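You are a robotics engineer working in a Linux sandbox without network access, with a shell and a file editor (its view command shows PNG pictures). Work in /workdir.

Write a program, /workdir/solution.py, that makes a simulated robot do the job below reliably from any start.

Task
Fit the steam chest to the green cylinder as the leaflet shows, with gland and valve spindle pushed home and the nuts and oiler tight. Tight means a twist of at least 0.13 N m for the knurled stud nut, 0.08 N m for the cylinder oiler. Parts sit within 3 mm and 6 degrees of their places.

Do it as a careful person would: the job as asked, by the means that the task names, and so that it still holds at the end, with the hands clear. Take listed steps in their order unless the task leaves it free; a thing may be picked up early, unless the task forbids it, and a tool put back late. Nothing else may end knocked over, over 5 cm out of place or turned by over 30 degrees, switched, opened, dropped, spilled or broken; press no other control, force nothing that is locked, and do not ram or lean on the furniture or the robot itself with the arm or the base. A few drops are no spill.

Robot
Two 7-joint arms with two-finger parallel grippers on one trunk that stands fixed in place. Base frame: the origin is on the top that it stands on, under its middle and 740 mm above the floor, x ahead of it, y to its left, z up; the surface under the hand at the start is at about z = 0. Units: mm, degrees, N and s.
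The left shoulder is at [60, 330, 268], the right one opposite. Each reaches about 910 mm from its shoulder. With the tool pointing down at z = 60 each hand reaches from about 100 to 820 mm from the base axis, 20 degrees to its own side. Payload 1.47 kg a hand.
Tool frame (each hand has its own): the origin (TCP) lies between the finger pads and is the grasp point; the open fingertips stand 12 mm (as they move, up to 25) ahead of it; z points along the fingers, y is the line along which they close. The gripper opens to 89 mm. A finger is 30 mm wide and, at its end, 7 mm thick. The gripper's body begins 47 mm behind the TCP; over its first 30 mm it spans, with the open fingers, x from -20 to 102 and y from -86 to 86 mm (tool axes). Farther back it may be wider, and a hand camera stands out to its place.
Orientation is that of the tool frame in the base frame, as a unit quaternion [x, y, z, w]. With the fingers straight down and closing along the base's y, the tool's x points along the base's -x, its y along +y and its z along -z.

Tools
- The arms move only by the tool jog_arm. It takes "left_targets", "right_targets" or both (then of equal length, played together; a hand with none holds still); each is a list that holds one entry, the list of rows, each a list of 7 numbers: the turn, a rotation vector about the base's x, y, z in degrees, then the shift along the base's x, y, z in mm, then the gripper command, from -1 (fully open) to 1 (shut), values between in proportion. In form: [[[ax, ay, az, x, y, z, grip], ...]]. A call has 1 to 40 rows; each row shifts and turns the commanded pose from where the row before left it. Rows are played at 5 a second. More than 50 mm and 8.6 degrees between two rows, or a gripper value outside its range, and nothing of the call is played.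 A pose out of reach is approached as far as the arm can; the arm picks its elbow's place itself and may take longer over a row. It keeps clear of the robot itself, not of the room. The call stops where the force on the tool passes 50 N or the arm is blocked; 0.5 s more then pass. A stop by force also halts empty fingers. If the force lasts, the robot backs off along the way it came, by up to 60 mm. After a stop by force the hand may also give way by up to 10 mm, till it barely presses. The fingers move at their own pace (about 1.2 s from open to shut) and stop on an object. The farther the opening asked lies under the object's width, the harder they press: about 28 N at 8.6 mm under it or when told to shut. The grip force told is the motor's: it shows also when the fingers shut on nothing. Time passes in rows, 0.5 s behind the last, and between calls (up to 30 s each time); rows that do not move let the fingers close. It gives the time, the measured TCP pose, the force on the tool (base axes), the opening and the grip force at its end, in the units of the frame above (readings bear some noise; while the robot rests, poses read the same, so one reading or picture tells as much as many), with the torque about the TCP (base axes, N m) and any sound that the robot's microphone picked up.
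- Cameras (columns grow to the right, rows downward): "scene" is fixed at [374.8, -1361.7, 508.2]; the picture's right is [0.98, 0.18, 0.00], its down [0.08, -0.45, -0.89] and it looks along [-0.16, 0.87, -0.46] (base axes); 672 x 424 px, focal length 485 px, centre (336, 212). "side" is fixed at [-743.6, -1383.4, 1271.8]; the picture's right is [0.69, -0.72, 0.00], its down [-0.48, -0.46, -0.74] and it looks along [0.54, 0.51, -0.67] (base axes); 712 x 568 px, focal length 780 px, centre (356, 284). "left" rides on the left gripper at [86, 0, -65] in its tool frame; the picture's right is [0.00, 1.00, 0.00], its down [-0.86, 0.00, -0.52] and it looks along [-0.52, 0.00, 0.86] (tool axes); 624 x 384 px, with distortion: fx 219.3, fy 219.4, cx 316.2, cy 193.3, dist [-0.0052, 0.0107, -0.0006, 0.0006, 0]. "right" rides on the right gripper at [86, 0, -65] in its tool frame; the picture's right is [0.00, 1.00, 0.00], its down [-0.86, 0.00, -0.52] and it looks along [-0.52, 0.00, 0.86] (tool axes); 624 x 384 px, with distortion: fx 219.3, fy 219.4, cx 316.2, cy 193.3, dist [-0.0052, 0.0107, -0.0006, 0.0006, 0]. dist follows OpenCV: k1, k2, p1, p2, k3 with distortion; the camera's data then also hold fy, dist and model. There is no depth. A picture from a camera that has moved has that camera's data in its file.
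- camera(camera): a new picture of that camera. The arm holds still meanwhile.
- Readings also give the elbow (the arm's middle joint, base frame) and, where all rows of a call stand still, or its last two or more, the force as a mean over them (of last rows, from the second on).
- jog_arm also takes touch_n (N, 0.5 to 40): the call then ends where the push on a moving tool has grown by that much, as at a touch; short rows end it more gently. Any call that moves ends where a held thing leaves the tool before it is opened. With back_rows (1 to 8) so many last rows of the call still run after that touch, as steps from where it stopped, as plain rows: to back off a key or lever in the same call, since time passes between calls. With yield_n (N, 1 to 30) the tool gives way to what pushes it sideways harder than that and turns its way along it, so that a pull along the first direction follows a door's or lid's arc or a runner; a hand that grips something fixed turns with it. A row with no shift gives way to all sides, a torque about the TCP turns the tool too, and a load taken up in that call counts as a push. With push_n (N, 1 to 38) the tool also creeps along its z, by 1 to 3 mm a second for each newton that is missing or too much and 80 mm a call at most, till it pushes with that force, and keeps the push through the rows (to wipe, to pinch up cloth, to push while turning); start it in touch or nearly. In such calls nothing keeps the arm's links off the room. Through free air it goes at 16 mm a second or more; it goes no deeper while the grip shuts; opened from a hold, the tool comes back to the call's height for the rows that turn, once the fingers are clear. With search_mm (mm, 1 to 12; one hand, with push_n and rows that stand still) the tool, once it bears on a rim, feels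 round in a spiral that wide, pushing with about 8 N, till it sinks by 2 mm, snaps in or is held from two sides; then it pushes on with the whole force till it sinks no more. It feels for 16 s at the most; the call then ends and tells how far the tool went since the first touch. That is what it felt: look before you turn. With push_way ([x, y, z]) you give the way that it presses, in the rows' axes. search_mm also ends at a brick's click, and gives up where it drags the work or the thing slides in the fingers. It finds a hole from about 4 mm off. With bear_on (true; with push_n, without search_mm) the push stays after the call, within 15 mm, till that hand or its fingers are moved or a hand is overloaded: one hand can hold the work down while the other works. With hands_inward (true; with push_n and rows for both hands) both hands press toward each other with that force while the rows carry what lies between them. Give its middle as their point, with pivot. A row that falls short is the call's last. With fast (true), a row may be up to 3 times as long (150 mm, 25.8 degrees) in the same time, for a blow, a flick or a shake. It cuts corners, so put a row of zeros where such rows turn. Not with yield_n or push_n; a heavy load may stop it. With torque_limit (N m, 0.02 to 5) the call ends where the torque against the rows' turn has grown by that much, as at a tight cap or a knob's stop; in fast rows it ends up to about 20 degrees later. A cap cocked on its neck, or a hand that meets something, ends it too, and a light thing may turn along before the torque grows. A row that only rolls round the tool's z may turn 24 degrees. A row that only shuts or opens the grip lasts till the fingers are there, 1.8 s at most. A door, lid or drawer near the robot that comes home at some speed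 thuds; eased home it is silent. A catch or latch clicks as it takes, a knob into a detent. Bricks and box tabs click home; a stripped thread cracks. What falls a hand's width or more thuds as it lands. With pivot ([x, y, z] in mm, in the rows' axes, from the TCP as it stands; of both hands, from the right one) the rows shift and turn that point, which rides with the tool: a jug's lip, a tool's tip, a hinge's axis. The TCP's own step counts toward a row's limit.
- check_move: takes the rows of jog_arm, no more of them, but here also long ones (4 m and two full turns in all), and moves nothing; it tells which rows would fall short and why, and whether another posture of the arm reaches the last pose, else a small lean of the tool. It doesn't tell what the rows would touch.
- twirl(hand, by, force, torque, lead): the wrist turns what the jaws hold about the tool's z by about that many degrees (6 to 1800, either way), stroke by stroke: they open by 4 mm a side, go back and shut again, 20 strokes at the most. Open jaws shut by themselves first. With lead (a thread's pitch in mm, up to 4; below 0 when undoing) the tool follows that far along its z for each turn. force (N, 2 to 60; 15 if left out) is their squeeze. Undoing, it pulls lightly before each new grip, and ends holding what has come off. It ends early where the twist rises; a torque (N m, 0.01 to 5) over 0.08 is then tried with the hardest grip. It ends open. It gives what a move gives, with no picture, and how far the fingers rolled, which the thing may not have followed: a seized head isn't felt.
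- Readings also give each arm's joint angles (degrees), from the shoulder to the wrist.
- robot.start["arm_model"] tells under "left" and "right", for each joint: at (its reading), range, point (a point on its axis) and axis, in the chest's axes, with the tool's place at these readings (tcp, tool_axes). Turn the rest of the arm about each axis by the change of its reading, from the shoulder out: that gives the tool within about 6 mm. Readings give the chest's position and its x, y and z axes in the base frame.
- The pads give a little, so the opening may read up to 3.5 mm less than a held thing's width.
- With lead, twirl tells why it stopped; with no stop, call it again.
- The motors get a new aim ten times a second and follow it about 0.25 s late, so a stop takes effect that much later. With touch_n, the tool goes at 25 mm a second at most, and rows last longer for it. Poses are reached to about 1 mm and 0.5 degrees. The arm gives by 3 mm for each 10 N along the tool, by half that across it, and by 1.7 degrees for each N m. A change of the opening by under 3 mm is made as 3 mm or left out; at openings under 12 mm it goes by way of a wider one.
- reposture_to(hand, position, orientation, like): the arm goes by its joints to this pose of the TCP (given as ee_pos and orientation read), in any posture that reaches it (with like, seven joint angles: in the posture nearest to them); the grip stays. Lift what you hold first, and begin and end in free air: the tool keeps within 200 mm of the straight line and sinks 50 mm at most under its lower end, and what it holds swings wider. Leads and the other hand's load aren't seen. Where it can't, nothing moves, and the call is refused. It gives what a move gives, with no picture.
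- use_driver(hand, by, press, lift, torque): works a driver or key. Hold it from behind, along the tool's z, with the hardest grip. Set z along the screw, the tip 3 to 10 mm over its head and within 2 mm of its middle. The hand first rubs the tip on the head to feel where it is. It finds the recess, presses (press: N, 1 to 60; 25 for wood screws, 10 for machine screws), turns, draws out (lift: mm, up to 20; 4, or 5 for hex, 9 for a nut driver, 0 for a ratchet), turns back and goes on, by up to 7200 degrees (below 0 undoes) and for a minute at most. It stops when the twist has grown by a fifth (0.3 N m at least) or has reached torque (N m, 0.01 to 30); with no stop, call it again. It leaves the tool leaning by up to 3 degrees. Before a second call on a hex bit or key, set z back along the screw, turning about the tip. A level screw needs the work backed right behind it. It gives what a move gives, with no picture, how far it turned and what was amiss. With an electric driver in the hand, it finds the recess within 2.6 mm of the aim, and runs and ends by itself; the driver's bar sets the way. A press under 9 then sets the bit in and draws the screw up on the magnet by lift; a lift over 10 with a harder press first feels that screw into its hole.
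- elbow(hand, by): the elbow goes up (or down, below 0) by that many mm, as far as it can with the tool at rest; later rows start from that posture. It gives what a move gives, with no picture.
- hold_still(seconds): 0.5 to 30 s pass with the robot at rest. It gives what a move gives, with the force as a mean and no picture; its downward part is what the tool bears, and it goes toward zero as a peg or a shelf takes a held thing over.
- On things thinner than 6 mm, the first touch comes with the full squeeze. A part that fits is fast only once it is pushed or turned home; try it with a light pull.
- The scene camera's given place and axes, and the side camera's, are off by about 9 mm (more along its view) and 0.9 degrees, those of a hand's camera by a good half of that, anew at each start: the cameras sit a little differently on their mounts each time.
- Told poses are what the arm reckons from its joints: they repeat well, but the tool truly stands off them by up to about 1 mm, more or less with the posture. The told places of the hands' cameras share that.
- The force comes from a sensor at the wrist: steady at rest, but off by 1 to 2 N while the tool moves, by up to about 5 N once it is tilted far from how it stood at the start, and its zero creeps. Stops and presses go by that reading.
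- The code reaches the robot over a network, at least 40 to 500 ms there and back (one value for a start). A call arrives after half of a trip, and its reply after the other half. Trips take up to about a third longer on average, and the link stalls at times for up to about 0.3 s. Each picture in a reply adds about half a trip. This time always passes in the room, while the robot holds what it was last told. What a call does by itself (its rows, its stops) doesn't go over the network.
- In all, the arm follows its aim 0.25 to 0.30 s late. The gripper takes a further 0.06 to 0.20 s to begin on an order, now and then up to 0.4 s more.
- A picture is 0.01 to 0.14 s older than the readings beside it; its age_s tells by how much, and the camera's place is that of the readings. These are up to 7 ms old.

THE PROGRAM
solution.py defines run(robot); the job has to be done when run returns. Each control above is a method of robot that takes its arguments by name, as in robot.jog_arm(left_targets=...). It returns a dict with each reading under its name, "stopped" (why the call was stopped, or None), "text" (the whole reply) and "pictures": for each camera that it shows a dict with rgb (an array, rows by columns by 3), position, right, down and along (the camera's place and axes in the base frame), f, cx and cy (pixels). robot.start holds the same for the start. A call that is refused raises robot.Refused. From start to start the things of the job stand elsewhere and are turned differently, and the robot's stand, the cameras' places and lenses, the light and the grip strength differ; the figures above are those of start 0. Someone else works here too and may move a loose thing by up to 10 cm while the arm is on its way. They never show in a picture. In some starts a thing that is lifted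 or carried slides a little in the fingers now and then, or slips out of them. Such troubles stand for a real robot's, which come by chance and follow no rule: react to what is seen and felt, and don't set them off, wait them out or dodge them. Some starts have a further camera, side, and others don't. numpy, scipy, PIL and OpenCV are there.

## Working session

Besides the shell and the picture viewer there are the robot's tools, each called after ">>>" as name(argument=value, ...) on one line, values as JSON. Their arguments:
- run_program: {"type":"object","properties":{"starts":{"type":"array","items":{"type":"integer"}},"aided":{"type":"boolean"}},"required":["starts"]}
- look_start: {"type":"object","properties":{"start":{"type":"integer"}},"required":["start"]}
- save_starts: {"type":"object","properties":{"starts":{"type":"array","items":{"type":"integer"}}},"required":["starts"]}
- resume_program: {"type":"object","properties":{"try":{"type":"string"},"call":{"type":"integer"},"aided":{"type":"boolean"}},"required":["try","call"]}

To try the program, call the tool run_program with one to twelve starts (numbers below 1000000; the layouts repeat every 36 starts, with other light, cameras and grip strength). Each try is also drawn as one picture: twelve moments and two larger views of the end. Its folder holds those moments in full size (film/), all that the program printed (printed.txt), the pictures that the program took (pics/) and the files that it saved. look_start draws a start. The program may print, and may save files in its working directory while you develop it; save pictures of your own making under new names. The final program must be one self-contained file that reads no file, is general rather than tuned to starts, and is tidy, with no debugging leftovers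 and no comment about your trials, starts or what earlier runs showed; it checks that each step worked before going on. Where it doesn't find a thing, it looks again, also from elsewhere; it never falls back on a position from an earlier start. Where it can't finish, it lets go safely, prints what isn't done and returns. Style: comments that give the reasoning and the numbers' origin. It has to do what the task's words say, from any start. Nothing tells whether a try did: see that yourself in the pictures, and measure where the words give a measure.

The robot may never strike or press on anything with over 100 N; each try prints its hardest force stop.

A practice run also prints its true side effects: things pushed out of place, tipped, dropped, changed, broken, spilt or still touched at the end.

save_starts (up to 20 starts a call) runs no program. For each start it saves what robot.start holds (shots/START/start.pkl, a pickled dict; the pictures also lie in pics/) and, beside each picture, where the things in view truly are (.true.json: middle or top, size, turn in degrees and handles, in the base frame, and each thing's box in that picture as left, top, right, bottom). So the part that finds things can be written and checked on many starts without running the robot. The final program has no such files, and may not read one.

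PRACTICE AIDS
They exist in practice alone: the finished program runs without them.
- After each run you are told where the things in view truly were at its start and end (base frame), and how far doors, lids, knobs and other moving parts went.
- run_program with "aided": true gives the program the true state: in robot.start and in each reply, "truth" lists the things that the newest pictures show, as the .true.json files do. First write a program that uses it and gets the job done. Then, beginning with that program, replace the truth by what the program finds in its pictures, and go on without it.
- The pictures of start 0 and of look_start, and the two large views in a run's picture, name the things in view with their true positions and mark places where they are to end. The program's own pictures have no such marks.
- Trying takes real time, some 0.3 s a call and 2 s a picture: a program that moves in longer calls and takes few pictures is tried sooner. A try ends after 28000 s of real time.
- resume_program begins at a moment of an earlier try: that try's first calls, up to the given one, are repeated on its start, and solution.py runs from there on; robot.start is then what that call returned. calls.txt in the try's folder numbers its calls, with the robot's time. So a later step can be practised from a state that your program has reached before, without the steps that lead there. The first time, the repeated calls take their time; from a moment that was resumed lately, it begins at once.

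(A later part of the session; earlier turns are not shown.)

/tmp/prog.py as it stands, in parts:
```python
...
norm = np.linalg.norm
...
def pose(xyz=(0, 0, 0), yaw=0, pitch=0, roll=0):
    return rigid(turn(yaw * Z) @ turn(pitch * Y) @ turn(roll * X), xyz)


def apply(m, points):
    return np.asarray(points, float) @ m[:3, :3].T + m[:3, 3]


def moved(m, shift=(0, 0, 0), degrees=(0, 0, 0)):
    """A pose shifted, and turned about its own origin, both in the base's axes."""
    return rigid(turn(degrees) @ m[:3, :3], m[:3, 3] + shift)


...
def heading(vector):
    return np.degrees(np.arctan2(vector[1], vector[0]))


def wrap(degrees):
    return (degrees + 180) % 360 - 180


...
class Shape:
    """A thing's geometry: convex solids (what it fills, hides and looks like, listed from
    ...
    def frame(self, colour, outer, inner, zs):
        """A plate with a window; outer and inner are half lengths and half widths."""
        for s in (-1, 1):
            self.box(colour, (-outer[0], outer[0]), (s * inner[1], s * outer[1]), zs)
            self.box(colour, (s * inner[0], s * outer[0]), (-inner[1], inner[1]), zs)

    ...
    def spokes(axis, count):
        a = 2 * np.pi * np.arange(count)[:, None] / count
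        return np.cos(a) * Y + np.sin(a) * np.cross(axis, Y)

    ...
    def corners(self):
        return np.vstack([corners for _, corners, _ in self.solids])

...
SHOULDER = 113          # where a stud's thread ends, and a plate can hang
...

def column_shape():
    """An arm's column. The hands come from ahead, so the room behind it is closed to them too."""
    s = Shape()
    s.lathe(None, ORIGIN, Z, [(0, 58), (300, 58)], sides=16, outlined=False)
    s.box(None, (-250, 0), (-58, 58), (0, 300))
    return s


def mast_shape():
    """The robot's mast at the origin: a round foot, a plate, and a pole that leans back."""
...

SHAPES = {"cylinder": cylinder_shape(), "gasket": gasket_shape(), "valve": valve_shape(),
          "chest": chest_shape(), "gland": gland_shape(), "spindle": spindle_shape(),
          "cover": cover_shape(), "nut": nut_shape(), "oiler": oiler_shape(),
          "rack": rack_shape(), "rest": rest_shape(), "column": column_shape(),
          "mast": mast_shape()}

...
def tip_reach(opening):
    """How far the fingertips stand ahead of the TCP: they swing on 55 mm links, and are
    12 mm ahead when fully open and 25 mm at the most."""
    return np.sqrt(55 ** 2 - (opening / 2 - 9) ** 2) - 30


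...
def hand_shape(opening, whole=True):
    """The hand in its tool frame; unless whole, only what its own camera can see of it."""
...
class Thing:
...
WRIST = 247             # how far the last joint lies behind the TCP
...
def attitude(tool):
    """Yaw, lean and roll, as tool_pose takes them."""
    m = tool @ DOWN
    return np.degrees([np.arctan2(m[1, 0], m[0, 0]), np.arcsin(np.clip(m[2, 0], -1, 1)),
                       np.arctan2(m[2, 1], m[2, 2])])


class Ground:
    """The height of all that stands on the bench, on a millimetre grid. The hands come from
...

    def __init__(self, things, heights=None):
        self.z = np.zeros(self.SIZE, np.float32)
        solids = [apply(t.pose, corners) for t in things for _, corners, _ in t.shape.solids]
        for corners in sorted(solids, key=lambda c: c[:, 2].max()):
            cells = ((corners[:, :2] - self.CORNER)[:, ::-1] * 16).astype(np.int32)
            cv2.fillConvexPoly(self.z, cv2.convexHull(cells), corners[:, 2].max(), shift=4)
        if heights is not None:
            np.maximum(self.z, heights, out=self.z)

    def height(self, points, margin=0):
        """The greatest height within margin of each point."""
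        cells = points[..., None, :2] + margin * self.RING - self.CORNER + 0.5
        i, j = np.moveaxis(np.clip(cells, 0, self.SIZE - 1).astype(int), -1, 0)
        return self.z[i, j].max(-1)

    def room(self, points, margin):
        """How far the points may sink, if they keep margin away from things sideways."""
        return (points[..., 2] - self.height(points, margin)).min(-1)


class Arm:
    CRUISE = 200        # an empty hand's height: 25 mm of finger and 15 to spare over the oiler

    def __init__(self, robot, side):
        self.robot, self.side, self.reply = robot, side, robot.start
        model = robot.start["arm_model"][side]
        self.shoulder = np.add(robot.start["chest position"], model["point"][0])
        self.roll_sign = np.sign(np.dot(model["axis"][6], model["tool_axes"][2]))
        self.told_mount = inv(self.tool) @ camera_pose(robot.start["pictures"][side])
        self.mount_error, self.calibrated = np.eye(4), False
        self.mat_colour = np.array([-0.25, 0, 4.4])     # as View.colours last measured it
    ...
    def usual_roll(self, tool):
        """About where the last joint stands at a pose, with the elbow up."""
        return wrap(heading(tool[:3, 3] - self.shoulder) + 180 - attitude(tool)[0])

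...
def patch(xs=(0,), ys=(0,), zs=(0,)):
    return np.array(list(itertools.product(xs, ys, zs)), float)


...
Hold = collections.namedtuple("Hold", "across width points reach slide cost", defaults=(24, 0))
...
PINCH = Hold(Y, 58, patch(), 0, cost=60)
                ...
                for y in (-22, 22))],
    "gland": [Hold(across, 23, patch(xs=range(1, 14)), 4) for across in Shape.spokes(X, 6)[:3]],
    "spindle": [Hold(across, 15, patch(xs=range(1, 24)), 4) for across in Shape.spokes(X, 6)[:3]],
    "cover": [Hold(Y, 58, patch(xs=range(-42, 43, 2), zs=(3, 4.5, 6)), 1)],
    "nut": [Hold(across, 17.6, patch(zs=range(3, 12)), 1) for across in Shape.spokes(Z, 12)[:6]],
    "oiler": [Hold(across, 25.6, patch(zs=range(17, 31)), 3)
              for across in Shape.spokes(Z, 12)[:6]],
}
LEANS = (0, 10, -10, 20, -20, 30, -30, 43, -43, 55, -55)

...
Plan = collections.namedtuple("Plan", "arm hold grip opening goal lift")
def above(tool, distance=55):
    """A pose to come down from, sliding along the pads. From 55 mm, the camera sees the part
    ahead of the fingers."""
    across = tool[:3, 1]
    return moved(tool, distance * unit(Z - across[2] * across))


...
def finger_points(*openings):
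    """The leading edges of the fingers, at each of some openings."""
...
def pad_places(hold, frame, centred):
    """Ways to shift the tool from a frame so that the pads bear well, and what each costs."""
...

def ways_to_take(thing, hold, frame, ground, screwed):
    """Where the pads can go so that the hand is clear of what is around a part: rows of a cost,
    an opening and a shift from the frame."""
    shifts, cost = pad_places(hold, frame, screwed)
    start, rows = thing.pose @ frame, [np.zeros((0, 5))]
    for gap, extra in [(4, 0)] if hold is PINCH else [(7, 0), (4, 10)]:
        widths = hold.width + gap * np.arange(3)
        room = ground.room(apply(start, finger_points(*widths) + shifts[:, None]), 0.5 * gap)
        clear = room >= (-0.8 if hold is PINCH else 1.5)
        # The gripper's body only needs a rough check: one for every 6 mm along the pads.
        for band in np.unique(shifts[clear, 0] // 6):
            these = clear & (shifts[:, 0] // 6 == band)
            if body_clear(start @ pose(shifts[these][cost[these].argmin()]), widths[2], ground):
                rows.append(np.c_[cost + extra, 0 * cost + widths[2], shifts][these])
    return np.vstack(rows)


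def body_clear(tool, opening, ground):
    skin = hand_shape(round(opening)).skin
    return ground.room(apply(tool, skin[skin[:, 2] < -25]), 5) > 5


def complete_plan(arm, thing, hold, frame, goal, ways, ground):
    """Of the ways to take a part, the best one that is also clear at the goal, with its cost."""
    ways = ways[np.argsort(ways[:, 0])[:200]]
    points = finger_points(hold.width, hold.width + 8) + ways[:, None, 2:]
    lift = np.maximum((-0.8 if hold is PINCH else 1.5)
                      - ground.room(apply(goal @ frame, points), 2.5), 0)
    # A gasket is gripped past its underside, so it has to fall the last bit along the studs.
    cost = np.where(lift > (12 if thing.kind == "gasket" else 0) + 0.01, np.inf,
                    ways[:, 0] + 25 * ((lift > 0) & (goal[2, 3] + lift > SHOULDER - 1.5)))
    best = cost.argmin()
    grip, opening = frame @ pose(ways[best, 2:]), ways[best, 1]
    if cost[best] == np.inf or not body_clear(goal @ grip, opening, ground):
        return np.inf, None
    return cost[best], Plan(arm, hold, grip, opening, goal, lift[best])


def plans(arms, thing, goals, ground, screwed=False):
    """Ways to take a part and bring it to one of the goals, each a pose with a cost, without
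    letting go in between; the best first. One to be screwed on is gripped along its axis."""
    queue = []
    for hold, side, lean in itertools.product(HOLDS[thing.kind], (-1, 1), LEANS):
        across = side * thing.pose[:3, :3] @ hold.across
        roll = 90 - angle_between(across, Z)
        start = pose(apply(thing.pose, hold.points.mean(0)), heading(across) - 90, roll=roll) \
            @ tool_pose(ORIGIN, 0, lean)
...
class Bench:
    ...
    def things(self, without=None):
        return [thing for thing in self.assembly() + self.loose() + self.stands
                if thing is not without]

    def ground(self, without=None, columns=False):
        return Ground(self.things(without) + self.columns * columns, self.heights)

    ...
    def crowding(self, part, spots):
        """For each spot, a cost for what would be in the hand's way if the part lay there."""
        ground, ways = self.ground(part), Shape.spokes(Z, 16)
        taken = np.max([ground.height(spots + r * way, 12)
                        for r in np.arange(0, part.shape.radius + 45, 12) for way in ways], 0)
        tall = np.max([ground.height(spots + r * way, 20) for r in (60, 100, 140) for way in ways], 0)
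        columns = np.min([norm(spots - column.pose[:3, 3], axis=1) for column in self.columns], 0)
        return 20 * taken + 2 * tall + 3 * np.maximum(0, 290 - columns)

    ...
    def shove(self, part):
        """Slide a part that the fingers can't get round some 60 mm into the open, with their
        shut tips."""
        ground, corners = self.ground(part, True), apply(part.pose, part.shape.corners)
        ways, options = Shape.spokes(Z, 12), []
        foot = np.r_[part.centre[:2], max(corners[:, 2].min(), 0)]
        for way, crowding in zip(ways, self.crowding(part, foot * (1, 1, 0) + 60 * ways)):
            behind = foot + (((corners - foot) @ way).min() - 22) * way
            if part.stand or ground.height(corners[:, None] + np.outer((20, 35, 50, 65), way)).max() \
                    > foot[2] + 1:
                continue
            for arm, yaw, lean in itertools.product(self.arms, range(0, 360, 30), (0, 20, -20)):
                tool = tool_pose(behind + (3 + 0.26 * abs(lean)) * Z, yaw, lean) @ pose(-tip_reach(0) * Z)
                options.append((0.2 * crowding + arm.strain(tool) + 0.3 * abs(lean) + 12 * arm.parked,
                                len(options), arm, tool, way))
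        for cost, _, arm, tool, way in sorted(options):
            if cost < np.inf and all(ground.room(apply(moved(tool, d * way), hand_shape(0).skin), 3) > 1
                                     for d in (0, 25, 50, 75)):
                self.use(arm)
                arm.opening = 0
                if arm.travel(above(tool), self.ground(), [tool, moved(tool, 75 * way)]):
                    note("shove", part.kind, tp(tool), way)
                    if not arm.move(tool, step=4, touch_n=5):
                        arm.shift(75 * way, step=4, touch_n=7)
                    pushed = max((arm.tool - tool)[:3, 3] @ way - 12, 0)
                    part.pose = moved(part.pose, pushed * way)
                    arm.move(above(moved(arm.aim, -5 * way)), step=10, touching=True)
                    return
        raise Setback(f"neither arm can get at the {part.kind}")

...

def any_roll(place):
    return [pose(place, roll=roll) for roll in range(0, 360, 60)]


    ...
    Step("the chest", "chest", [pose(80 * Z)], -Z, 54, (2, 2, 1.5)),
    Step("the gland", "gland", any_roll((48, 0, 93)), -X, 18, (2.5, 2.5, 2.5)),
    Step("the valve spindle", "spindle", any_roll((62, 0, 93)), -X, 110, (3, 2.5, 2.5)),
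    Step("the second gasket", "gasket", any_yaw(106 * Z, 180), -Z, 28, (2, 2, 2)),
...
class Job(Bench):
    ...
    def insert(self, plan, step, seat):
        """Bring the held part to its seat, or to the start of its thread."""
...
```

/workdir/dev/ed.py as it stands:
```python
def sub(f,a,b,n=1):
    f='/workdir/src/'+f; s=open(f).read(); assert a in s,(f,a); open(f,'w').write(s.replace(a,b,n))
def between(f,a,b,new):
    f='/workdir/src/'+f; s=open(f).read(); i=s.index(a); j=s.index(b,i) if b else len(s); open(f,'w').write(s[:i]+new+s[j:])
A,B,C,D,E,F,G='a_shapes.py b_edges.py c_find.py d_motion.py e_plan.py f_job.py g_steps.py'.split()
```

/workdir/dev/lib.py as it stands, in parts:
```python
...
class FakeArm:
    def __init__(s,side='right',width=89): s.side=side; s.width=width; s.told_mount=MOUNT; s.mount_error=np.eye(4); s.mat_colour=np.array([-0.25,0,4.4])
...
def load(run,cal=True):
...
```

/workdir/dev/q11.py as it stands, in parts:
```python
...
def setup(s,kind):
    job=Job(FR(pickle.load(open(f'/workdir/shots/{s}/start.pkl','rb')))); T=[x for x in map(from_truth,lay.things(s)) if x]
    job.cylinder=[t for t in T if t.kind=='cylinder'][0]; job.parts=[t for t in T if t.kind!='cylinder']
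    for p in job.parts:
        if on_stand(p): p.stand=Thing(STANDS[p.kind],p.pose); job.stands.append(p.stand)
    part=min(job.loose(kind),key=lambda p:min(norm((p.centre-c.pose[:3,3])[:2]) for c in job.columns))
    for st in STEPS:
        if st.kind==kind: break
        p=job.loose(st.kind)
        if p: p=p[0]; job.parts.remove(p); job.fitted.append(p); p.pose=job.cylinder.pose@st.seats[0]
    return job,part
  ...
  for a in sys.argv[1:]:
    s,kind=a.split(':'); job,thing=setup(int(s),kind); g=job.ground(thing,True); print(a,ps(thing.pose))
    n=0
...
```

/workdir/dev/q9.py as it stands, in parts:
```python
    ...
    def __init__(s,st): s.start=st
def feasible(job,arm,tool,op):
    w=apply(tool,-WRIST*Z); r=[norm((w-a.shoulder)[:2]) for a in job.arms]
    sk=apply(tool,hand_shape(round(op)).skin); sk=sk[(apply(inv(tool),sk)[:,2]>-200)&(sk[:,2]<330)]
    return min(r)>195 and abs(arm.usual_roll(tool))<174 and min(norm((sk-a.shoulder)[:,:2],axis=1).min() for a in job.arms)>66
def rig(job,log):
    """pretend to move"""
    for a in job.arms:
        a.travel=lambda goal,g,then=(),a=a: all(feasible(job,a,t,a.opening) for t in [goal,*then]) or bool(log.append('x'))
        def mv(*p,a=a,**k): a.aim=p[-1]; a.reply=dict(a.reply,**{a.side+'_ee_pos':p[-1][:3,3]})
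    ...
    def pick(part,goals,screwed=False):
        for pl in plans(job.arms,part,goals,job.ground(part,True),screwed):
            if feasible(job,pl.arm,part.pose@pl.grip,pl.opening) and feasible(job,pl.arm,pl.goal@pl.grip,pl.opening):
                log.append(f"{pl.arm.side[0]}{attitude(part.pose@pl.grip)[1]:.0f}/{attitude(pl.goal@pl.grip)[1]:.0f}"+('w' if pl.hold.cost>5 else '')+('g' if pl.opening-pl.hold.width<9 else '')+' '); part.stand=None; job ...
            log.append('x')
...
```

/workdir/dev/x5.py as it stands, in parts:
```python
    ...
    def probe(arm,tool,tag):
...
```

```bash
cd /workdir/dev; cat > /tmp/d3.py <<'EOF'
import sys; sys.path.insert(0,'/workdir/dev')
from lib import *
import re
P=pickle.load(open('/workdir/runs/047_start17/probe.pkl','rb'))
sk=hand_shape(32).skin; C=np.array([60,-330])
def sh(tx): 
    m=re.findall(r'short by ([0-9.]+) mm',' '.join(tx)); return min(map(float,m)) if m else 0
L=[]
for s,t,ok,tx in P:
    tip=apply(t,tip_reach(32)*Z); r=norm(tip[:2]-C)
    if r>100: continue
    W=apply(t,sk); d=norm(W[:,:2]-C,axis=1); w=apply(t,-WRIST*Z); f=sk[:,2]>-30; b=(sk[:,2]<=-30)&(sk[:,2]>-200)
    i=np.where(f)[0][d[f].argmin()]; rad=heading(np.r_[tip[:2]-C,0]); a=attitude(t)
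    if norm(w[:2]-C)>205 and d[b].min()>70: L.append((round(d[i]),f"{s[0]} ok={ok} r{r:.0f} dir{rad:4.0f} tipz{tip[2]:3.0f} relyaw{wrap(a[0]-rad):5.0f} lean{a[1]:4.0f} roll{a[2]:4.0f} wrist{norm(w[:2]-C):4.0f} body{d[b].min():4.0f} finger{d[i]:4.0f}@z{W[i,2]:3.0f} short {sh(tx)}"))
for _,l in sorted(L):
    if _>=62: print(l)
print('mast')
import collections
for p in [(87,11),(70,-53),(22,127),(100,-105),(110,20),(60,70)]:
    o=collections.defaultdict(list)
    for s,t,ok,tx in P:
        tip=apply(t,tip_reach(32)*Z)
        if norm(tip[:2]-p)<1:
            w=apply(t,-WRIST*Z); o[ok].append(f"{s[0]}{attitude(t)[0]:.0f}/{attitude(t)[1]:.0f}/{attitude(t)[2]:.0f}")
    print(p,'OK',' '.join(o[True])); print('    no',len(o[False]),' '.join(o[False][:14]))
EOF
python /tmp/d3.py
```

```text
l ok=False r84 dir -29 tipz 29 relyaw   89 lean -43 roll  30 wrist 273 body  80 finger  62@z 53 short 11.0
r ok=False r84 dir  19 tipz  8 relyaw  -68 lean -20 roll -30 wrist 241 body  75 finger  62@z 24 short 49.0
r ok=False r84 dir   2 tipz 26 relyaw  118 lean  30 roll  30 wrist 262 body  87 finger  63@z 43 short 55.0
r ok=False r84 dir  45 tipz 11 relyaw  150 lean  30 roll   0 wrist 213 body  75 finger  63@z 18 short 24.0
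r ok=False r84 dir -49 tipz 11 relyaw  104 lean  30 roll  30 wrist 257 body  80 finger  63@z 28 short 44.0
r ok=False r84 dir  29 tipz 26 relyaw -154 lean  30 roll   0 wrist 214 body  76 finger  64@z 33 short 23.0
r ok=False r84 dir  41 tipz 23 relyaw   39 lean -20 roll  30 wrist 238 body  74 finger  64@z 39 short 6.0
r ok=False r84 dir -31 tipz 14 relyaw   48 lean -43 roll  15 wrist 270 body  71 finger  64@z 29 short 16.0
l ok=False r84 dir  70 tipz 29 relyaw -115 lean  43 roll -30 wrist 289 body  97 finger  65@z 48 short 22.0
r ok=False r84 dir  45 tipz 14 relyaw -151 lean  43 roll   0 wrist 262 body 102 finger  65@z 24 short 23.0
r ok=False r92 dir -22 tipz 32 relyaw   87 lean  55 roll  15 wrist 265 body  72 finger  65@z 51 short 7.0
l ok=False r84 dir   9 tipz 26 relyaw  -42 lean -30 roll -30 wrist 263 body  79 finger  66@z 43 short 5.0
l ok=False r84 dir  83 tipz 14 relyaw  155 lean  43 roll   0 wrist 264 body 104 finger  66@z 24 short 10.0
r ok=False r84 dir  54 tipz 29 relyaw  175 lean  43 roll -30 wrist 276 body 106 finger  66@z 31 short 21.0
r ok=False r84 dir  76 tipz 32 relyaw  108 lean  55 roll  30 wrist 307 body 101 finger  66@z 51 short 23.0
r ok=False r84 dir -14 tipz 14 relyaw  -56 lean -43 roll -30 wrist 292 body  95 finger  66@z 33 short 7.0
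r ok=False r84 dir -44 tipz 29 relyaw -153 lean  43 roll   0 wrist 263 body 103 finger  66@z 39 short 15.0
r ok=False r92 dir -53 tipz 32 relyaw   63 lean -55 roll   0 wrist 276 body  76 finger  66@z 47 short 13.0
r ok=True r84 dir -82 tipz 26 relyaw  138 lean  30 roll  30 wrist 263 body  96 finger  66@z 43 short 0
l ok=False r92 dir  63 tipz 17 relyaw  118 lean  55 roll   0 wrist 278 body  87 finger  67@z 32 short 14.0
r ok=False r92 dir -17 tipz 11 relyaw -137 lean  30 roll   0 wrist 212 body  79 finger  67@z 18 short 19.0
r ok=False r92 dir -47 tipz 14 relyaw  143 lean  43 roll -15 wrist 253 body  92 finger  67@z 20 short 30.0
l ok=False r84 dir  -1 tipz 11 relyaw -179 lean  30 roll  30 wrist 242 body  88 finger  68@z  8 short 17.0
r ok=False r84 dir -57 tipz 29 relyaw  -49 lean -43 roll -30 wrist 293 body  92 finger  68@z 48 short 47.0
r ok=False r92 dir  35 tipz 14 relyaw  102 lean -43 roll  30 wrist 267 body  77 finger  68@z 26 short 36.0
r ok=False r92 dir  51 tipz 11 relyaw -149 lean  30 roll  15 wrist 212 body  73 finger  68@z 13 short 30.0
r ok=False r92 dir -20 tipz 17 relyaw  142 lean  55 roll -15 wrist 288 body  98 finger  68@z 26 short 24.0
r ok=False r92 dir -45 tipz 11 relyaw   61 lean -30 roll  15 wrist 231 body  79 finger  68@z 23 short 54.0
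r ok=False r92 dir -77 tipz 11 relyaw -127 lean  30 roll -15 wrist 235 body  86 finger  68@z 23 short 15.0
l ok=False r92 dir  66 tipz 11 relyaw  -97 lean -30 roll -30 wrist 251 body  74 finger  69@z 31 short 11.0
l ok=False r92 dir -13 tipz 11 relyaw  -81 lean  30 roll -30 wrist 249 body  72 finger  69@z 27 short 12.0
l ok=True r84 dir  87 tipz 11 relyaw -160 lean  30 roll -15 wrist 232 body  87 finger  69@z 23 short 0
r ok=False r92 dir  62 tipz 11 relyaw  -99 lean -30 roll -30 wrist 249 body  72 finger  69@z 29 short 18.0
r ok=False r92 dir  80 tipz 26 relyaw  144 lean  30 roll   0 wrist 217 body  81 finger  69@z 33 short 14.0
r ok=False r92 dir -10 tipz 26 relyaw   98 lean -30 roll  30 wrist 250 body  73 finger  69@z 44 short 40.0
r ok=False r92 dir -19 tipz 17 relyaw  -37 lean -55 roll  15 wrist 289 body  74 finger  69@z 26 short 23.0
r ok=False r92 dir -35 tipz 14 relyaw -150 lean  43 roll  15 wrist 260 body  99 finger  69@z 20 short 22.0
r ok=True r84 dir -74 tipz 14 relyaw  161 lean  43 roll   0 wrist 266 body 106 finger  69@z 24 short 0
r ok=True r92 dir  92 tipz 32 relyaw  -49 lean -55 roll   0 wrist 291 body  81 finger  69@z 45 short 0
l ok=False r84 dir  -1 tipz 17 relyaw   22 lean -55 roll   0 wrist 302 body  86 finger  70@z 30 short 15.0
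r ok=False r84 dir  80 tipz  8 relyaw -175 lean  20 roll -30 wrist 218 body  73 finger  70@z  6 short 12.0
r ok=False r92 dir  63 tipz 14 relyaw -144 lean  43 roll   0 wrist 265 body 102 finger  70@z 24 short 4.0
r ok=False r92 dir -27 tipz 29 relyaw  -54 lean -43 roll -15 wrist 274 body  81 finger  70@z 44 short 54.0
r ok=False r92 dir -54 tipz 17 relyaw -136 lean  55 roll   0 wrist 295 body 105 finger  70@z 30 short 15.0
r ok=True r84 dir -81 tipz 29 relyaw  175 lean  43 roll -15 wrist 270 body 109 finger  70@z 36 short 0
r ok=False r84 dir  -4 tipz 11 relyaw -159 lean  30 roll -30 wrist 257 body 100 finger  71@z 25 short 13.0
r ok=False r84 dir -57 tipz  8 relyaw -172 lean  20 roll -30 wrist 221 body  76 finger  71@z  6 short 13.0
r ok=False r92 dir  -7 tipz 11 relyaw  -78 lean -30 roll -30 wrist 264 body  87 finger  71@z 36 short 37.0
r ok=False r92 dir  15 tipz 26 relyaw -167 lean  30 roll  30 wrist 237 body  87 finger  71@z 23 short 19.0
r ok=False r92 dir  19 tipz 14 relyaw  145 lean  43 roll   0 wrist 266 body 103 finger  71@z 24 short 14.0
r ok=False r92 dir  44 tipz 32 relyaw -120 lean  55 roll -15 wrist 301 body 104 finger  71@z 48 short 46.0
r ok=False r92 dir  56 tipz 17 relyaw  -44 lean -55 roll   0 wrist 296 body  84 finger  71@z 30 short 13.0
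r ok=False r92 dir  59 tipz 11 relyaw  -65 lean -30 roll -30 wrist 269 body  93 finger  71@z 28 short 11.0
r ok=False r92 dir -24 tipz 29 relyaw  128 lean  43 roll  15 wrist 275 body  99 finger  71@z 44 short 55.0
r ok=False r92 dir -25 tipz 11 relyaw  -64 lean -30 roll -30 wrist 269 body  93 finger  71@z 28 short 39.0
r ok=False r92 dir -26 tipz 11 relyaw -153 lean  30 roll   0 wrist 222 body  84 finger  71@z 18 short 15.0
r ok=False r92 dir -44 tipz 26 relyaw   61 lean -30 roll  30 wrist 270 body  95 finger  71@z 43 short 23.0
r ok=False r92 dir -49 tipz  8 relyaw   46 lean -20 roll  30 wrist 248 body  88 finger  71@z 24 short 25.0
r ok=True r92 dir -72 tipz 14 relyaw  -87 lean -43 roll -30 wrist 281 body  89 finger  71@z 38 short 0
l ok=False r92 dir  32 tipz 26 relyaw  163 lean  30 roll -15 wrist 224 body  84 finger  72@z 28 short 10.0
l ok=True r84 dir  64 tipz 32 relyaw -177 lean  55 roll  15 wrist 306 body 119 finger  72@z 41 short 0
r ok=False r84 dir  80 tipz 11 relyaw  178 lean  30 roll   0 wrist 220 body  83 finger  72@z 18 short 4.0
r ok=False r92 dir  26 tipz 17 relyaw  -39 lean -55 roll   0 wrist 300 body  86 finger  72@z 30 short 13.0
r ok=False r92 dir -34 tipz 26 relyaw -162 lean  30 roll  15 wrist 223 body  84 finger  72@z 28 short 15.0
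r ok=True r84 dir -66 tipz 14 relyaw  171 lean  43 roll   0 wrist 269 body 110 finger  72@z 24 short 0
r ok=True r84 dir -68 tipz 29 relyaw  171 lean  43 roll   0 wrist 269 body 110 finger  72@z 39 short 0
l ok=True r84 dir  86 tipz 29 relyaw  175 lean  43 roll   0 wrist 269 body 110 finger  73@z 39 short 0
r ok=False r84 dir  38 tipz 14 relyaw  -29 lean -43 roll -30 wrist 293 body  82 finger  73@z 30 short 9.0
r ok=False r92 dir  19 tipz 17 relyaw   36 lean -55 roll   0 wrist 302 body  87 finger  73@z 30 short 12.0
r ok=False r92 dir -52 tipz 17 relyaw -102 lean  55 roll -30 wrist 309 body 103 finger  73@z 36 short 23.0
r ok=True r84 dir -86 tipz 17 relyaw -165 lean  55 roll   0 wrist 304 body 119 finger  73@z 30 short 0
r ok=True r92 dir -87 tipz 32 relyaw   53 lean -55 roll  15 wrist 306 body  97 finger  73@z 48 short 0
r ok=False r84 dir   8 tipz 14 relyaw -172 lean  43 roll -15 wrist 275 body 112 finger  74@z 21 short 12.0
r ok=False r84 dir  18 tipz 17 relyaw   11 lean -55 roll   0 wrist 305 body  90 finger  74@z 30 short 11.0
r ok=False r92 dir  43 tipz 14 relyaw  177 lean  43 roll -30 wrist 284 body 115 finger  74@z 16 short 12.0
l ok=False r92 dir  23 tipz 17 relyaw -177 lean  55 roll  30 wrist 313 body 122 finger  75@z 23 short 7.0
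r ok=False r84 dir -15 tipz 17 relyaw  159 lean  55 roll  15 wrist 310 body 121 finger  75@z 32 short 10.0
r ok=False r92 dir -12 tipz 17 relyaw  -44 lean -55 roll -15 wrist 311 body  99 finger  75@z 33 short 6.0
r ok=True r92 dir -77 tipz 11 relyaw   37 lean -30 roll  30 wrist 270 body  80 finger  75@z 28 short 0
r ok=False r84 dir   8 tipz 17 relyaw  178 lean  55 roll   0 wrist 306 body 122 finger  76@z 30 short 9.0
r ok=True r92 dir  89 tipz 14 relyaw  132 lean  43 roll  30 wrist 301 body 114 finger  76@z 33 short 0
r ok=False r92 dir -18 tipz 29 relyaw   28 lean -43 roll  15 wrist 284 body  75 finger  77@z 44 short 54.0
l ok=False r92 dir  55 tipz 26 relyaw  172 lean  30 roll   0 wrist 227 body  90 finger  78@z 33 short 19.0
r ok=False r92 dir  -7 tipz 23 relyaw -174 lean  20 roll -30 wrist 225 body  81 finger  78@z 21 short 8.0
r ok=True r92 dir  73 tipz 14 relyaw  164 lean  43 roll   0 wrist 275 body 115 finger  78@z 24 short 0
r ok=True r92 dir  83 tipz 11 relyaw -171 lean  30 roll   0 wrist 227 body  89 finger  78@z 18 short 0
r ok=True r92 dir  95 tipz 26 relyaw -173 lean  30 roll   0 wrist 227 body  90 finger  78@z 33 short 0
r ok=True r92 dir -62 tipz 14 relyaw  168 lean  43 roll   0 wrist 276 body 116 finger  79@z 24 short 0
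l ok=True r92 dir  46 tipz 11 relyaw -176 lean  30 roll -15 wrist 236 body  92 finger  80@z 15 short 0
l ok=True r92 dir  98 tipz 14 relyaw  159 lean  43 roll  15 wrist 284 body 119 finger  80@z 28 short 31.0
r ok=False r92 dir  26 tipz 26 relyaw -162 lean  30 roll -30 wrist 263 body 106 finger  80@z 40 short 55.0
r ok=False r92 dir -36 tipz 29 relyaw  162 lean  43 roll  15 wrist 284 body 120 finger  80@z 42 short 48.0
r ok=True r92 dir  38 tipz 29 relyaw   18 lean -43 roll  15 wrist 284 body  74 finger  80@z 42 short 0
r ok=True r92 dir -59 tipz 11 relyaw  162 lean  30 roll  30 wrist 263 body 106 finger  80@z 25 short 0
r ok=False r92 dir -15 tipz 17 relyaw  -37 lean -55 roll -30 wrist 328 body 112 finger  82@z 36 short 48.0
r ok=False r92 dir -33 tipz 14 relyaw -179 lean  43 roll   0 wrist 277 body 119 finger  82@z 24 short 48.0
r ok=True r92 dir  41 tipz 14 relyaw -177 lean  43 roll   0 wrist 277 body 118 finger  82@z 24 short 0
r ok=True r92 dir  68 tipz 14 relyaw  174 lean  43 roll  15 wrist 282 body 120 finger  82@z 21 short 0
r ok=True r92 dir  94 tipz 14 relyaw   13 lean -43 roll  15 wrist 284 body  73 finger  82@z 27 short 0
l ok=False r92 dir  34 tipz 14 relyaw    0 lean -43 roll   0 wrist 277 body  71 finger  83@z 24 short 18.0
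r ok=True r92 dir -86 tipz 17 relyaw  -17 lean -55 roll -15 wrist 318 body 101 finger  84@z 32 short 0
r ok=True r92 dir  45 tipz 32 relyaw  -26 lean -55 roll -30 wrist 327 body 110 finger  85@z 49 short 0
mast
(87, 11) OK r-105/20/-15 r120/30/0 r172/20/0 r-172/30/0 r7/-30/0 r161/30/-15 r153/20/0 r-64/-20/-30 r55/-10/15 r43/-10/0 r31/-10/0 r51/-30/0 r47/-10/30 r165/20/0 r166/10/-30 r95/-10/30 r109/30/0 r-156/-20/-30 r45/-10/0 r-137/-20/-30 r-72/20/-30 r108/20/15 r-19/-43/0 r99/43/30 r22/-30/0 r-166/30/0 r-173/30/15 r-68/20/-15 r-37/-30/0 r168/0/0 r-152/20/15 r-168/20/-15 r96/-20/30 r15/-20/0 r39/-10/30 l164/43/15 l-67/-10/-15 l115/-20/15 l164/0/-15 l-4/-10/-30 l85/-20/0 l-127/43/0 l-61/-30/-30 l155/-10/0 l-113/43/-30 l-140/-20/-30 l-113/10/0 l-22/-43/0 l-34/-20/0 l-64/-20/-15 l-162/43/-30 l-18/-43/-30 l19/-30/0 l160/43/15
    no 35 r-65/10/0 r42/30/0 r-30/-43/30 r-87/20/0 r82/-10/-15 r-156/-10/0 r70/20/-15 r170/-10/0 r112/-30/0 r54/10/-15 r-105/-10/0 r-94/-20/0 r110/-10/0 r148/0/-30
(70, -53) OK r-3/-43/30 r114/10/0 r-7/-43/0 r67/-20/15 r163/0/15 r80/0/0 r167/20/-15 r119/43/30 r127/20/0 r56/10/30 r168/10/0 r18/-10/0 r-137/-10/-15 r105/20/15 r2/0/0 r-52/10/-30 r133/43/0 r-95/0/0 r101/-20/30 r-126/10/-15 r48/10/30 r-67/10/-30 r21/-10/0 r-155/20/-15 r-137/30/-15 r-67/-10/0 r-74/-20/-15 l-41/-43/-15 l77/30/30 l159/20/15 l-153/20/-15 l63/-20/15 l-164/43/15 l-91/0/-30 l63/0/15 l-89/10/-30 l1/-43/0
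    no 35 r-49/30/-15 r-159/-20/0 r-140/30/30 r-104/10/15 r-147/30/15 r-118/20/0 r61/30/0 r-111/10/0 r4/10/0 r57/0/-15 r-73/20/0 r-19/20/0 r-109/30/15 r-26/20/0
(22, 127) OK r-4/-43/0 r8/-43/0 r-104/10/-15 r33/10/0 r17/-10/0 r-41/0/0 r101/43/15 r123/10/0 r-27/-20/15 r-162/20/-15 r92/20/30 r141/30/0 r-1/-43/15 r111/0/15 r-66/-30/0 r-162/10/0 l147/10/0 l46/0/0 l179/10/0 l-74/0/0 l144/20/0 l-179/0/0 l-124/-10/-30 l155/30/15
    no 14 r-24/-30/30 r103/43/-15 r116/43/0 r95/43/0 r86/30/0 r15/0/30 r143/0/-15 r-78/-43/-15 r-125/-30/-30 r-96/-30/-15 r37/20/30 r176/30/15 l86/20/15 l148/20/-30
(100, -105) OK r-34/-30/-30 r162/10/0 r56/0/-15 r-0/-43/-30 r-12/-20/-15 r-143/-10/0 r-27/0/-30 r88/-43/0 r-172/43/0 r-95/10/0 r-162/-10/0 r-80/30/0 r163/43/0 r2/20/0 r-1/10/-15 r16/20/0 r-113/0/-30 r29/-43/0 r-111/43/-15 r-13/-30/0 r-83/10/0 r93/10/15 r-66/10/0 r-124/-10/15 r-111/-10/0 r44/0/0 r52/0/-15 r-153/43/0 r-72/-10/0 r-175/43/0 r46/-43/15 r-82/20/15 r64/-43/0 r-56/-10/0 r-148/-20/15 r-78/43/-15 r-61/-20/-30 r101/-30/30 r-53/10/-30 r133/-20/-15 r148/0/0 l103/-10/-15 l-100/-10/15 l-34/0/0 l141/-10/0 l59/0/0 l-31/-43/0 l147/10/0 l170/-20/0 l155/30/0 l-26/0/0 l2/-10/-15 l20/-20/0 l76/-30/0 l-162/20/0 l134/10/0
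    no 12 r54/-43/-30 r-143/10/30 r-64/20/0 r-36/30/0 r-56/20/15 r137/30/0 r162/-30/30 r-37/10/0 l33/-10/-30 l-56/43/-15 l-37/20/0 l-20/10/-15
(110, 20) OK r-30/-30/-15 r-96/10/-15 r-129/20/-15 r33/0/15 r-134/43/0 r98/43/15 r136/0/30 r-112/20/-30 r59/-43/0 r120/43/15 r-28/-20/-30 r-84/20/0 r-127/20/-30 r-83/-30/0 r43/-30/0 r-140/20/0 r-137/30/0 r-109/-30/0 r-41/10/0 r-21/-30/30 r-74/-30/15 r164/0/15 r-155/20/0 r-65/-43/0 r144/-20/0 r-165/10/-30 r18/0/15 r-116/30/-15 r46/30/30 r-153/-10/0 r91/-10/0 r155/30/0 r-98/-20/-30 r96/30/0 r102/-10/0 r-10/-43/-30 r-109/0/0 r122/-30/0 r-96/0/0 r-105/10/0 r-9/-43/0 r-99/0/0 r-126/-10/15 r-128/43/-30 r175/20/0 r-24/10/-15 r50/0/-15 r147/43/30 r-137/-43/-15 r44/-43/0 r-128/-10/-15 r-24/-43/-15 r-118/43/-15 r-91/-43/-15 r-161/20/15 r-59/-43/15 l-16/20/0 l167/10/0 l-80/0/-30 l53/-10/-15 l60/0/0 l23/-43/0 l-126/0/0 l-88/-10/0 l174/0/0 l-19/10/0 l-141/0/0 l144/30/0 l-103/20/15 l-4/-30/-15 l50/30/15 l-163/-10/0 l178/0/0 l-45/-43/15 l-56/-20/0 l-145/-20/0 l155/43/0 l-11/-10/-30 l-75/10/0 l132/30/0
    no 24 r-130/30/15 r-161/-10/30 r-154/-30/0 r-75/0/15 r-153/-43/-15 r69/-30/-15 r-136/10/30 r121/-30/-15 r66/-30/-15 r-141/-30/0 r-113/-43/0 r-171/-20/15 r133/0/-30 r-97/0/15
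(60, 70) OK r48/-30/0 r-8/-43/0 r106/-10/0 r-10/-43/0 r22/-20/15 r14/0/0 r-16/-20/0 r-144/0/-15 r110/-10/0 r-125/20/0 r-31/-30/0 r-114/-20/-30 r-7/-10/0 r145/43/15 r-169/43/-30 r49/-20/0 r-124/10/0 r154/43/15 r30/-30/30 r77/-10/30 r22/-20/30 r-125/20/0 r17/-30/15 l-121/30/-15 l-6/-10/-15 l-35/-20/-30 l-21/-43/0 l-103/0/15 l180/43/0 l-50/20/0 l-19/0/0 l151/30/0 l-149/43/0 l83/10/15 l16/-20/0 l-99/10/-30 l-62/0/-15 l101/20/30
    no 31 r77/-10/-15 r149/43/-30 r-63/-43/0 r-95/-20/15 r-45/10/0 r49/20/30 r137/-10/0 r54/43/30 r-97/-43/-30 r67/-20/0 r14/10/30 r-42/-43/30 r-147/-10/0 r-23/10/-15
```

```bash
cd /workdir; sed -n '/^def gland_shape/,/^def rack_shape/p' src/a_shapes.py; grep -n "columns\|body_clear\|, True)" src/*.py dev/run.py dev/lib.py dev/q9.py | cut -c1-170
```

```text
def gland_shape():
    """The origin is on the axis, at the shoulder between the spigot and the hexagon."""
    s = Shape()
    s.lathe("brass", ORIGIN, X, [(-12, 4.6), (-10, 5.6), (0, 5.6)])
    s.lathe("brass", ORIGIN, X, [(0, 11.5), (13.4, 11.5)], sides=6, outlined=False)
    corners = 11.5 * s.spokes(X, 6)
    for a, b in zip(corners, np.roll(corners, 1, 0)):
        s.line(a + X, a + 12.4 * X)
        s.line(a, b)
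        s.line(a + 13.4 * X, b + 13.4 * X)
    s.circle(-12 * X, X, 4.6)
    s.circle(13.4 * X, X, 3.3)
    return s


def spindle_shape():
    """The origin is on the axis, where the rod meets the head."""
    s = Shape()
    s.lathe("steel", ORIGIN, X, [(-103, 0.6), (-97, 2.8), (0, 2.8)], sides=8)
    head = [(0, 5.9), (1.4, 7.4), (23.6, 7.4), (25, 5.9)]
    s.lathe("steel", ORIGIN, X, head[:3])
    s.lathe(None, ORIGIN, X, head[2:])          # the end face mirrors the room
    for x, radius in head:
        s.circle(x * X, X, radius, 20)
    s.circle(-103 * X, X, 0.6, 8)
    return s


def cover_shape():
    s = Shape()
    s.box("green", (-PLATE[0], PLATE[0]), (-PLATE[1], PLATE[1]), (0, 8))
    s.lathe("green", ORIGIN, Z, [(8, 10), (16, 10)], outlined=False)
    s.lathe("brass", ORIGIN, Z, [(16, 3), (25, 3)], sides=8)
    plate_edges(s, 8)
    s.repeat_edges_underneath()
    return s


def nut_shape():
    s = Shape()
    s.lathe("brass", ORIGIN, Z, [(0, 8.8), (12, 8.8)], sides=16)
    s.circle(12 * Z, Z, 8.8, 32)
    s.circle(12 * Z, Z, 2.4, 12)
    s.repeat_edges_underneath()
    return s


def oiler_shape():
    """The origin is at the end of the stem, which screws on to the cover's nipple."""
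    s = Shape()
    s.lathe("brass", ORIGIN, Z, [(0, 6), (9.7, 6), (13.8, 11.8), (27, 11.8)])
    s.lathe("brass", ORIGIN, Z, [(27, 13), (31, 13), (34, 4)])
    s.lathe("brass", ORIGIN, Z, [(34, 2.75), (38, 2.75)], sides=8)
    for z, radius, count in ((0, 6, 16), (13.8, 11.8, 24), (31, 13, 24), (38, 2.75, 8)):
        s.circle(z * Z, Z, radius, count)
    return s


def rack_shape():
src/b_edges.py:221:    turns in its own axes, or a matrix whose columns are such motions. A fitted part moves
src/c_find.py:95:        rows, columns = np.nonzero(shows & (canvas == COLOURS.index(KEY_COLOUR[thing.kind]) + 1))
src/c_find.py:98:            now = columns.mean() + cutout[1].start, rows.mean() + cutout[0].start
src/d_motion.py:230:        list of poses and the wrist's roll at its end. The hand leaves the columns before it
src/e_plan.py:93:            if body_clear(start @ pose(shifts[these][cost[these].argmin()]), widths[2], ground):
src/e_plan.py:98:def body_clear(tool, opening, ground):
src/e_plan.py:114:    if cost[best] == np.inf or not body_clear(goal @ grip, opening, ground):
src/f_job.py:11:        self.columns = [Thing("column", pose(arm.shoulder * (1, 1, 0))) for arm in self.arms] \
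src/f_job.py:33:    def ground(self, without=None, columns=False):
src/f_job.py:34:        return Ground(self.things(without) + self.columns * columns, self.heights)
src/f_job.py:108:                self.take_stock(views, True)
src/f_job.py:111:            self.take_stock(views, True)
src/f_job.py:237:        for second_look in (False, True):
src/f_job.py:274:            for plan in plans(self.arms, part, goals, self.ground(part, True), screwed):
src/f_job.py:398:        columns = np.min([norm(spots - column.pose[:3, 3], axis=1) for column in self.columns], 0)
src/f_job.py:399:        return 20 * taken + 2 * tall + 3 * np.maximum(0, 290 - columns)
src/f_job.py:435:        ground, corners = self.ground(part, True), apply(part.pose, part.shape.corners)
dev/run.py:22:    job.left,job.right=job.arms; job.columns=[Thing("column", pose(a.shoulder * (1, 1, 0))) for a in job.arms]+[Thing("mast",pose())]
dev/lib.py:61:    j.arms=[a]; j.parts=[]; j.fitted=[]; j.stands=[]; j.heights=None; j.columns=[]; j.bore_known=False
dev/lib.py:79:    job.left,job.right=job.arms; job.columns=[Thing("column", pose(a.shoulder * (1, 1, 0))) for a in job.arms]+[Thing("mast",pose())]
dev/lib.py:87:    z=job.ground(columns=True).z; c=Ground.CORNER; z=z[box[0]-c[0]:box[1]-c[0],box[2]-c[1]:box[3]-c[1]]
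```

```bash
cd /workdir; cat > /tmp/e2.py <<'EOF'
import sys; sys.path.insert(0,'/workdir/dev')
from ed import *
between(A,'def column_shape','SHAPES = ','')
sub(A,''', "column": column_shape(),
          "mast": mast_shape()}''','}')
sub(D,'''    def __init__(self, things, heights=None):
        self.z = np.zeros(self.SIZE, np.float32)
''','''    def __init__(self, things, heights=None, columns=()):
        self.z, self.columns = np.zeros(self.SIZE, np.float32), np.array(columns)
''')
sub(D,'''        return (points[..., 2] - self.height(points, margin)).min(-1)
''','''        return (points[..., 2] - self.height(points, margin)).min(-1)

    def column_gap(self, points):
        return norm(points[..., None, :2] - self.columns, axis=-1).min(-1)

    def nearness(self, points):
        """A cost for points near the robot itself. check_move keeps the hand 66 to 82 mm from a
        column's axis, by direction. The mast has a round foot, and a plate that juts out."""
        x, y, z = np.moveaxis(points, -1, 0)
        mast = (z < 115) & ((np.hypot(x, y) < 53) | (z > 75) & (x < 83) & (np.abs(y) < 32))
        gap = self.column_gap(points).min(-1)
        return np.where(mast.any(-1) | (gap < 62), np.inf, 3 * np.maximum(0, 85 - gap))
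''')
sub(E,'''    "gland": [Hold(across, 23, patch(xs=range(1, 14)), 4) for across in Shape.spokes(X, 6)[:3]],
    "spindle": [Hold(across, 15, patch(xs=range(1, 24)), 4) for across in Shape.spokes(X, 6)[:3]],
''','''    "gland": [*(Hold(across, 23, patch(xs=range(1, 14)), 4) for across in Shape.spokes(X, 6)[:3]),
              Hold(X, 25.4, patch([0.7], range(-3, 4), range(-3, 4)), 2, cost=25)],
    "spindle": [Hold(across, 15, patch(xs=range(1, 24)), 4) for across in Shape.spokes(X, 18)[:9]],
''')
sub(E,'''    "oiler": [Hold(across, 25.6, patch(zs=range(17, 31)), 3)
              for across in Shape.spokes(Z, 12)[:6]],
''','''    "oiler": [*(Hold(across, 25.6, patch(zs=range(17, 31)), 3) for across in Shape.spokes(Z, 24)[:12]),
              Hold(Z, 38, patch(range(-3, 4), range(-3, 4), [19]), 2, cost=25)],
''')
sub(E,'30, -30, 43, -43, 55, -55)','30, -30, 36, -43, -55)')
between(E,'def ways_to_take','def plans','''def ways_to_take(thing, hold, frame, ground, screwed):
    """Where the pads can go so that the hand is clear of what is around a part: rows of a cost,
    an opening and a shift from the frame."""
    shifts, grip_cost = pad_places(hold, frame, screwed)
    start, rows = thing.pose @ frame, [np.zeros((0, 5))]
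    for gap, extra in [(4, 0)] if hold is PINCH else [(7, 0), (4, 10)]:
        widths = hold.width + gap * np.arange(3)
        fingers = apply(start, finger_points(*widths) + shifts[:, None])
        cost = grip_cost + extra + ground.nearness(fingers)
        clear = (ground.room(fingers, 0.5 * gap) >= (-0.8 if hold is PINCH else 1.5)) & (cost < np.inf)
        # The rest of the hand only needs a rough check: one for every 6 mm along the pads.
        for band in np.unique(shifts[clear, 0] // 6):
            these = clear & (shifts[:, 0] // 6 == band)
            body = body_cost(start @ pose(shifts[these][cost[these].argmin()]), widths[2], ground)
            if body < np.inf:
                rows.append(np.c_[cost + body, 0 * cost[:, None].clip(0, 1) + widths[2], shifts][these])
    return np.vstack(rows)


def body_cost(tool, opening, ground):
    """Infinite unless the hand behind the fingertips is clear, also as it comes down."""
    skin = hand_shape(round(opening)).skin
    if ground.room(apply(tool, skin[skin[:, 2] < -25]), 5) < 5:
        return np.inf
    return max(ground.nearness(apply(at, skin[skin[:, 2] > -200])) for at in (tool, above(tool)))


def complete_plan(arm, thing, hold, frame, goal, ways, ground):
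    """Of the ways to take a part, the best one that is also clear at the goal, with its cost."""
    ways = ways[np.argsort(ways[:, 0])[:200]]
    points = finger_points(hold.width, hold.width + 8) + ways[:, None, 2:]
    lift = np.maximum((-0.8 if hold is PINCH else 1.5)
                      - ground.room(apply(goal @ frame, points), 2.5), 0)
    if thing.kind == "gasket":
        # It is gripped past its underside, so it has to fall the last bit along the studs.
        limit, cost = 12, 25 * ((lift > 0) & (goal[2, 3] + lift > SHOULDER - 1.5))
    else:
        limit, cost = 4 * (goal[2, 3] < 50), 20 * lift
    cost = np.where(lift > limit + 0.01, np.inf, ways[:, 0] + cost)
    best = cost.argmin()
    grip, opening = frame @ pose(ways[best, 2:]), ways[best, 1]
    if cost[best] == np.inf or body_cost(goal @ grip, opening, ground) == np.inf:
        return np.inf, None
    return cost[best], Plan(arm, hold, grip, opening, goal, lift[best])


''')
sub(E,'np.c_[cost + body, 0 * cost[:, None].clip(0, 1) + widths[2], shifts][these]','np.c_[cost + body, np.full(len(cost), widths[2]), shifts][these]')
sub(F,'''        self.columns = [Thing("column", pose(arm.shoulder * (1, 1, 0))) for arm in self.arms] \\
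            + [Thing("mast", pose())]
''','')
sub(F,'''    def ground(self, without=None, columns=False):
        return Ground(self.things(without) + self.columns * columns, self.heights)
''','''    def ground(self, without=None):
        return Ground(self.things(without), self.heights, [arm.shoulder[:2] for arm in self.arms])
''')
sub(F,'self.ground(part, True)','self.ground(part)',9)
sub(F,'''        columns = np.min([norm(spots - column.pose[:3, 3], axis=1) for column in self.columns], 0)
        return 20 * taken + 2 * tall + 3 * np.maximum(0, 290 - columns)
''','''        robot = np.minimum(ground.column_gap(spots), norm(spots, axis=1) + 60)
        return 20 * taken + 2 * tall + 3 * np.maximum(0, 290 - robot)
''')
sub(F,'''            if part.stand or ground.height(corners[:, None] + np.outer((20, 35, 50, 65), way)).max() \\
                    > foot[2] + 1:
                continue
''','''            path = np.vstack([corners + d * way for d in (20, 35, 50, 65)])
            if part.stand or ground.height(path).max() > foot[2] + 1 or ground.nearness(path) > 45:
                continue
''')
sub(F,'''            if cost < np.inf and all(ground.room(apply(moved(tool, d * way), hand_shape(0).skin), 3) > 1
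                                     for d in (0, 25, 50, 75)):
''','''            if cost < np.inf and all(
                    ground.room(apply(at, finger_points(0)), 3) > 1 and body_cost(at, 0, ground) < np.inf
                    for at in (moved(tool, d * way) for d in (0, 25, 50, 75))):
''')
sub(G,'''def any_roll(place):
    return [pose(place, roll=roll) for roll in range(0, 360, 60)]''','''def any_roll(place, step):
    return [pose(place, roll=roll) for roll in range(0, 360, step)]''')
sub(G,'any_roll((48, 0, 93))','any_roll((48, 0, 93), 60)')
sub(G,'any_roll((62, 0, 93))','any_roll((62, 0, 93), 20)')
EOF
python /tmp/e2.py
sed -i 's/ job.columns=\[Thing("column".*$//; s/job.arms;$/job.arms/' dev/run.py dev/lib.py; sed -i 's/job.ground(columns=True)/job.ground()/' dev/lib.py
sed -i 's/job.ground(part,True)/job.ground(part)/; s/job.ground(thing,True)/job.ground(thing)/' dev/q9.py dev/q11.py
sed -i 's/for c in job.columns))/for c in [Thing("nut",pose(p)) for p in [(60,330,0),(60,-330,0),(0,0,0)]]))/' dev/q11.py
python - <<'EOF'
s=open('/workdir/dev/q9.py').read()
i=s.index('def feasible'); j=s.index('def rig')
s=s[:i]+'''def feasible(job,arm,tool,op):
    w=apply(tool,-WRIST*Z); r=[norm((w-a.shoulder)[:2]) for a in job.arms]
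    sk=hand_shape(round(op)).skin; sk=apply(tool,sk[sk[:,2]>-200]); sk=sk[sk[:,2]<330]
    for a in job.arms:
        d=(sk-a.shoulder)[:,:2]; n=norm(d,axis=1)
        if (n<66+16*np.clip(d[:,0]/n,0,1)**2).any(): return False
    return min(r)>200 and abs(arm.usual_roll(tool))<174
'''+s[j:]
s=s.replace("""{attitude(part.pose@pl.grip)[1]:.0f}/""","""{attitude(part.pose@pl.grip)[1]:.0f}{'~' if abs(attitude(part.pose@pl.grip)[2])>6 else ''}/""")
open('/workdir/dev/q9.py','w').write(s)
EOF
cd dev; (python q9.py 2 4 9 16 18 > /tmp/o1 2>&1 & python q9.py 23 31 32 33 35 > /tmp/o2 2>&1; wait); cat /tmp/o1 /tmp/o2
```

```text
2 (12) nut SHOVE FAIL; nut x144:r20/20 r0/0 [5s]; oile r30/-56 r0/0
4 (12) glan r36/36 r0/0 [5s]; oile r-43/-43w r30/-56 r0/0
9 (12) glan r10/10 r0/0; spin r15~/20g; nut l10/10 l0/0; oile r30/-56 r0/0
16 (12) gask l-20/-20w; spin xr8~/10g; oile r-55/31 r0/0
18 (12) gask x4:l-20/-20w; spin r19~/20; oile l0/0 r-55/31 r0/0
23 (12) glan r0/0 r0/0; nut x255:SHOVE x6:FAIL; oile l-55/31 r0/0
31 (12) nut r0/0 r0/0 [5s]; oile r0/0 r30/-56 r0/0
32 (12) gask l-20/-20w; glan xr0/0; spin r9~/10g; nut l20/20 l0/0 [6s]; oile r30/-56 r0/0
33 (12) gask x4:l-20/-20w; oile r-55/31g r0/0
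35 (12) nut SHOVE FAIL; nut x44:SHOVE x4:FAIL; oile x37:r30/30w r30/-56 r0/0
```

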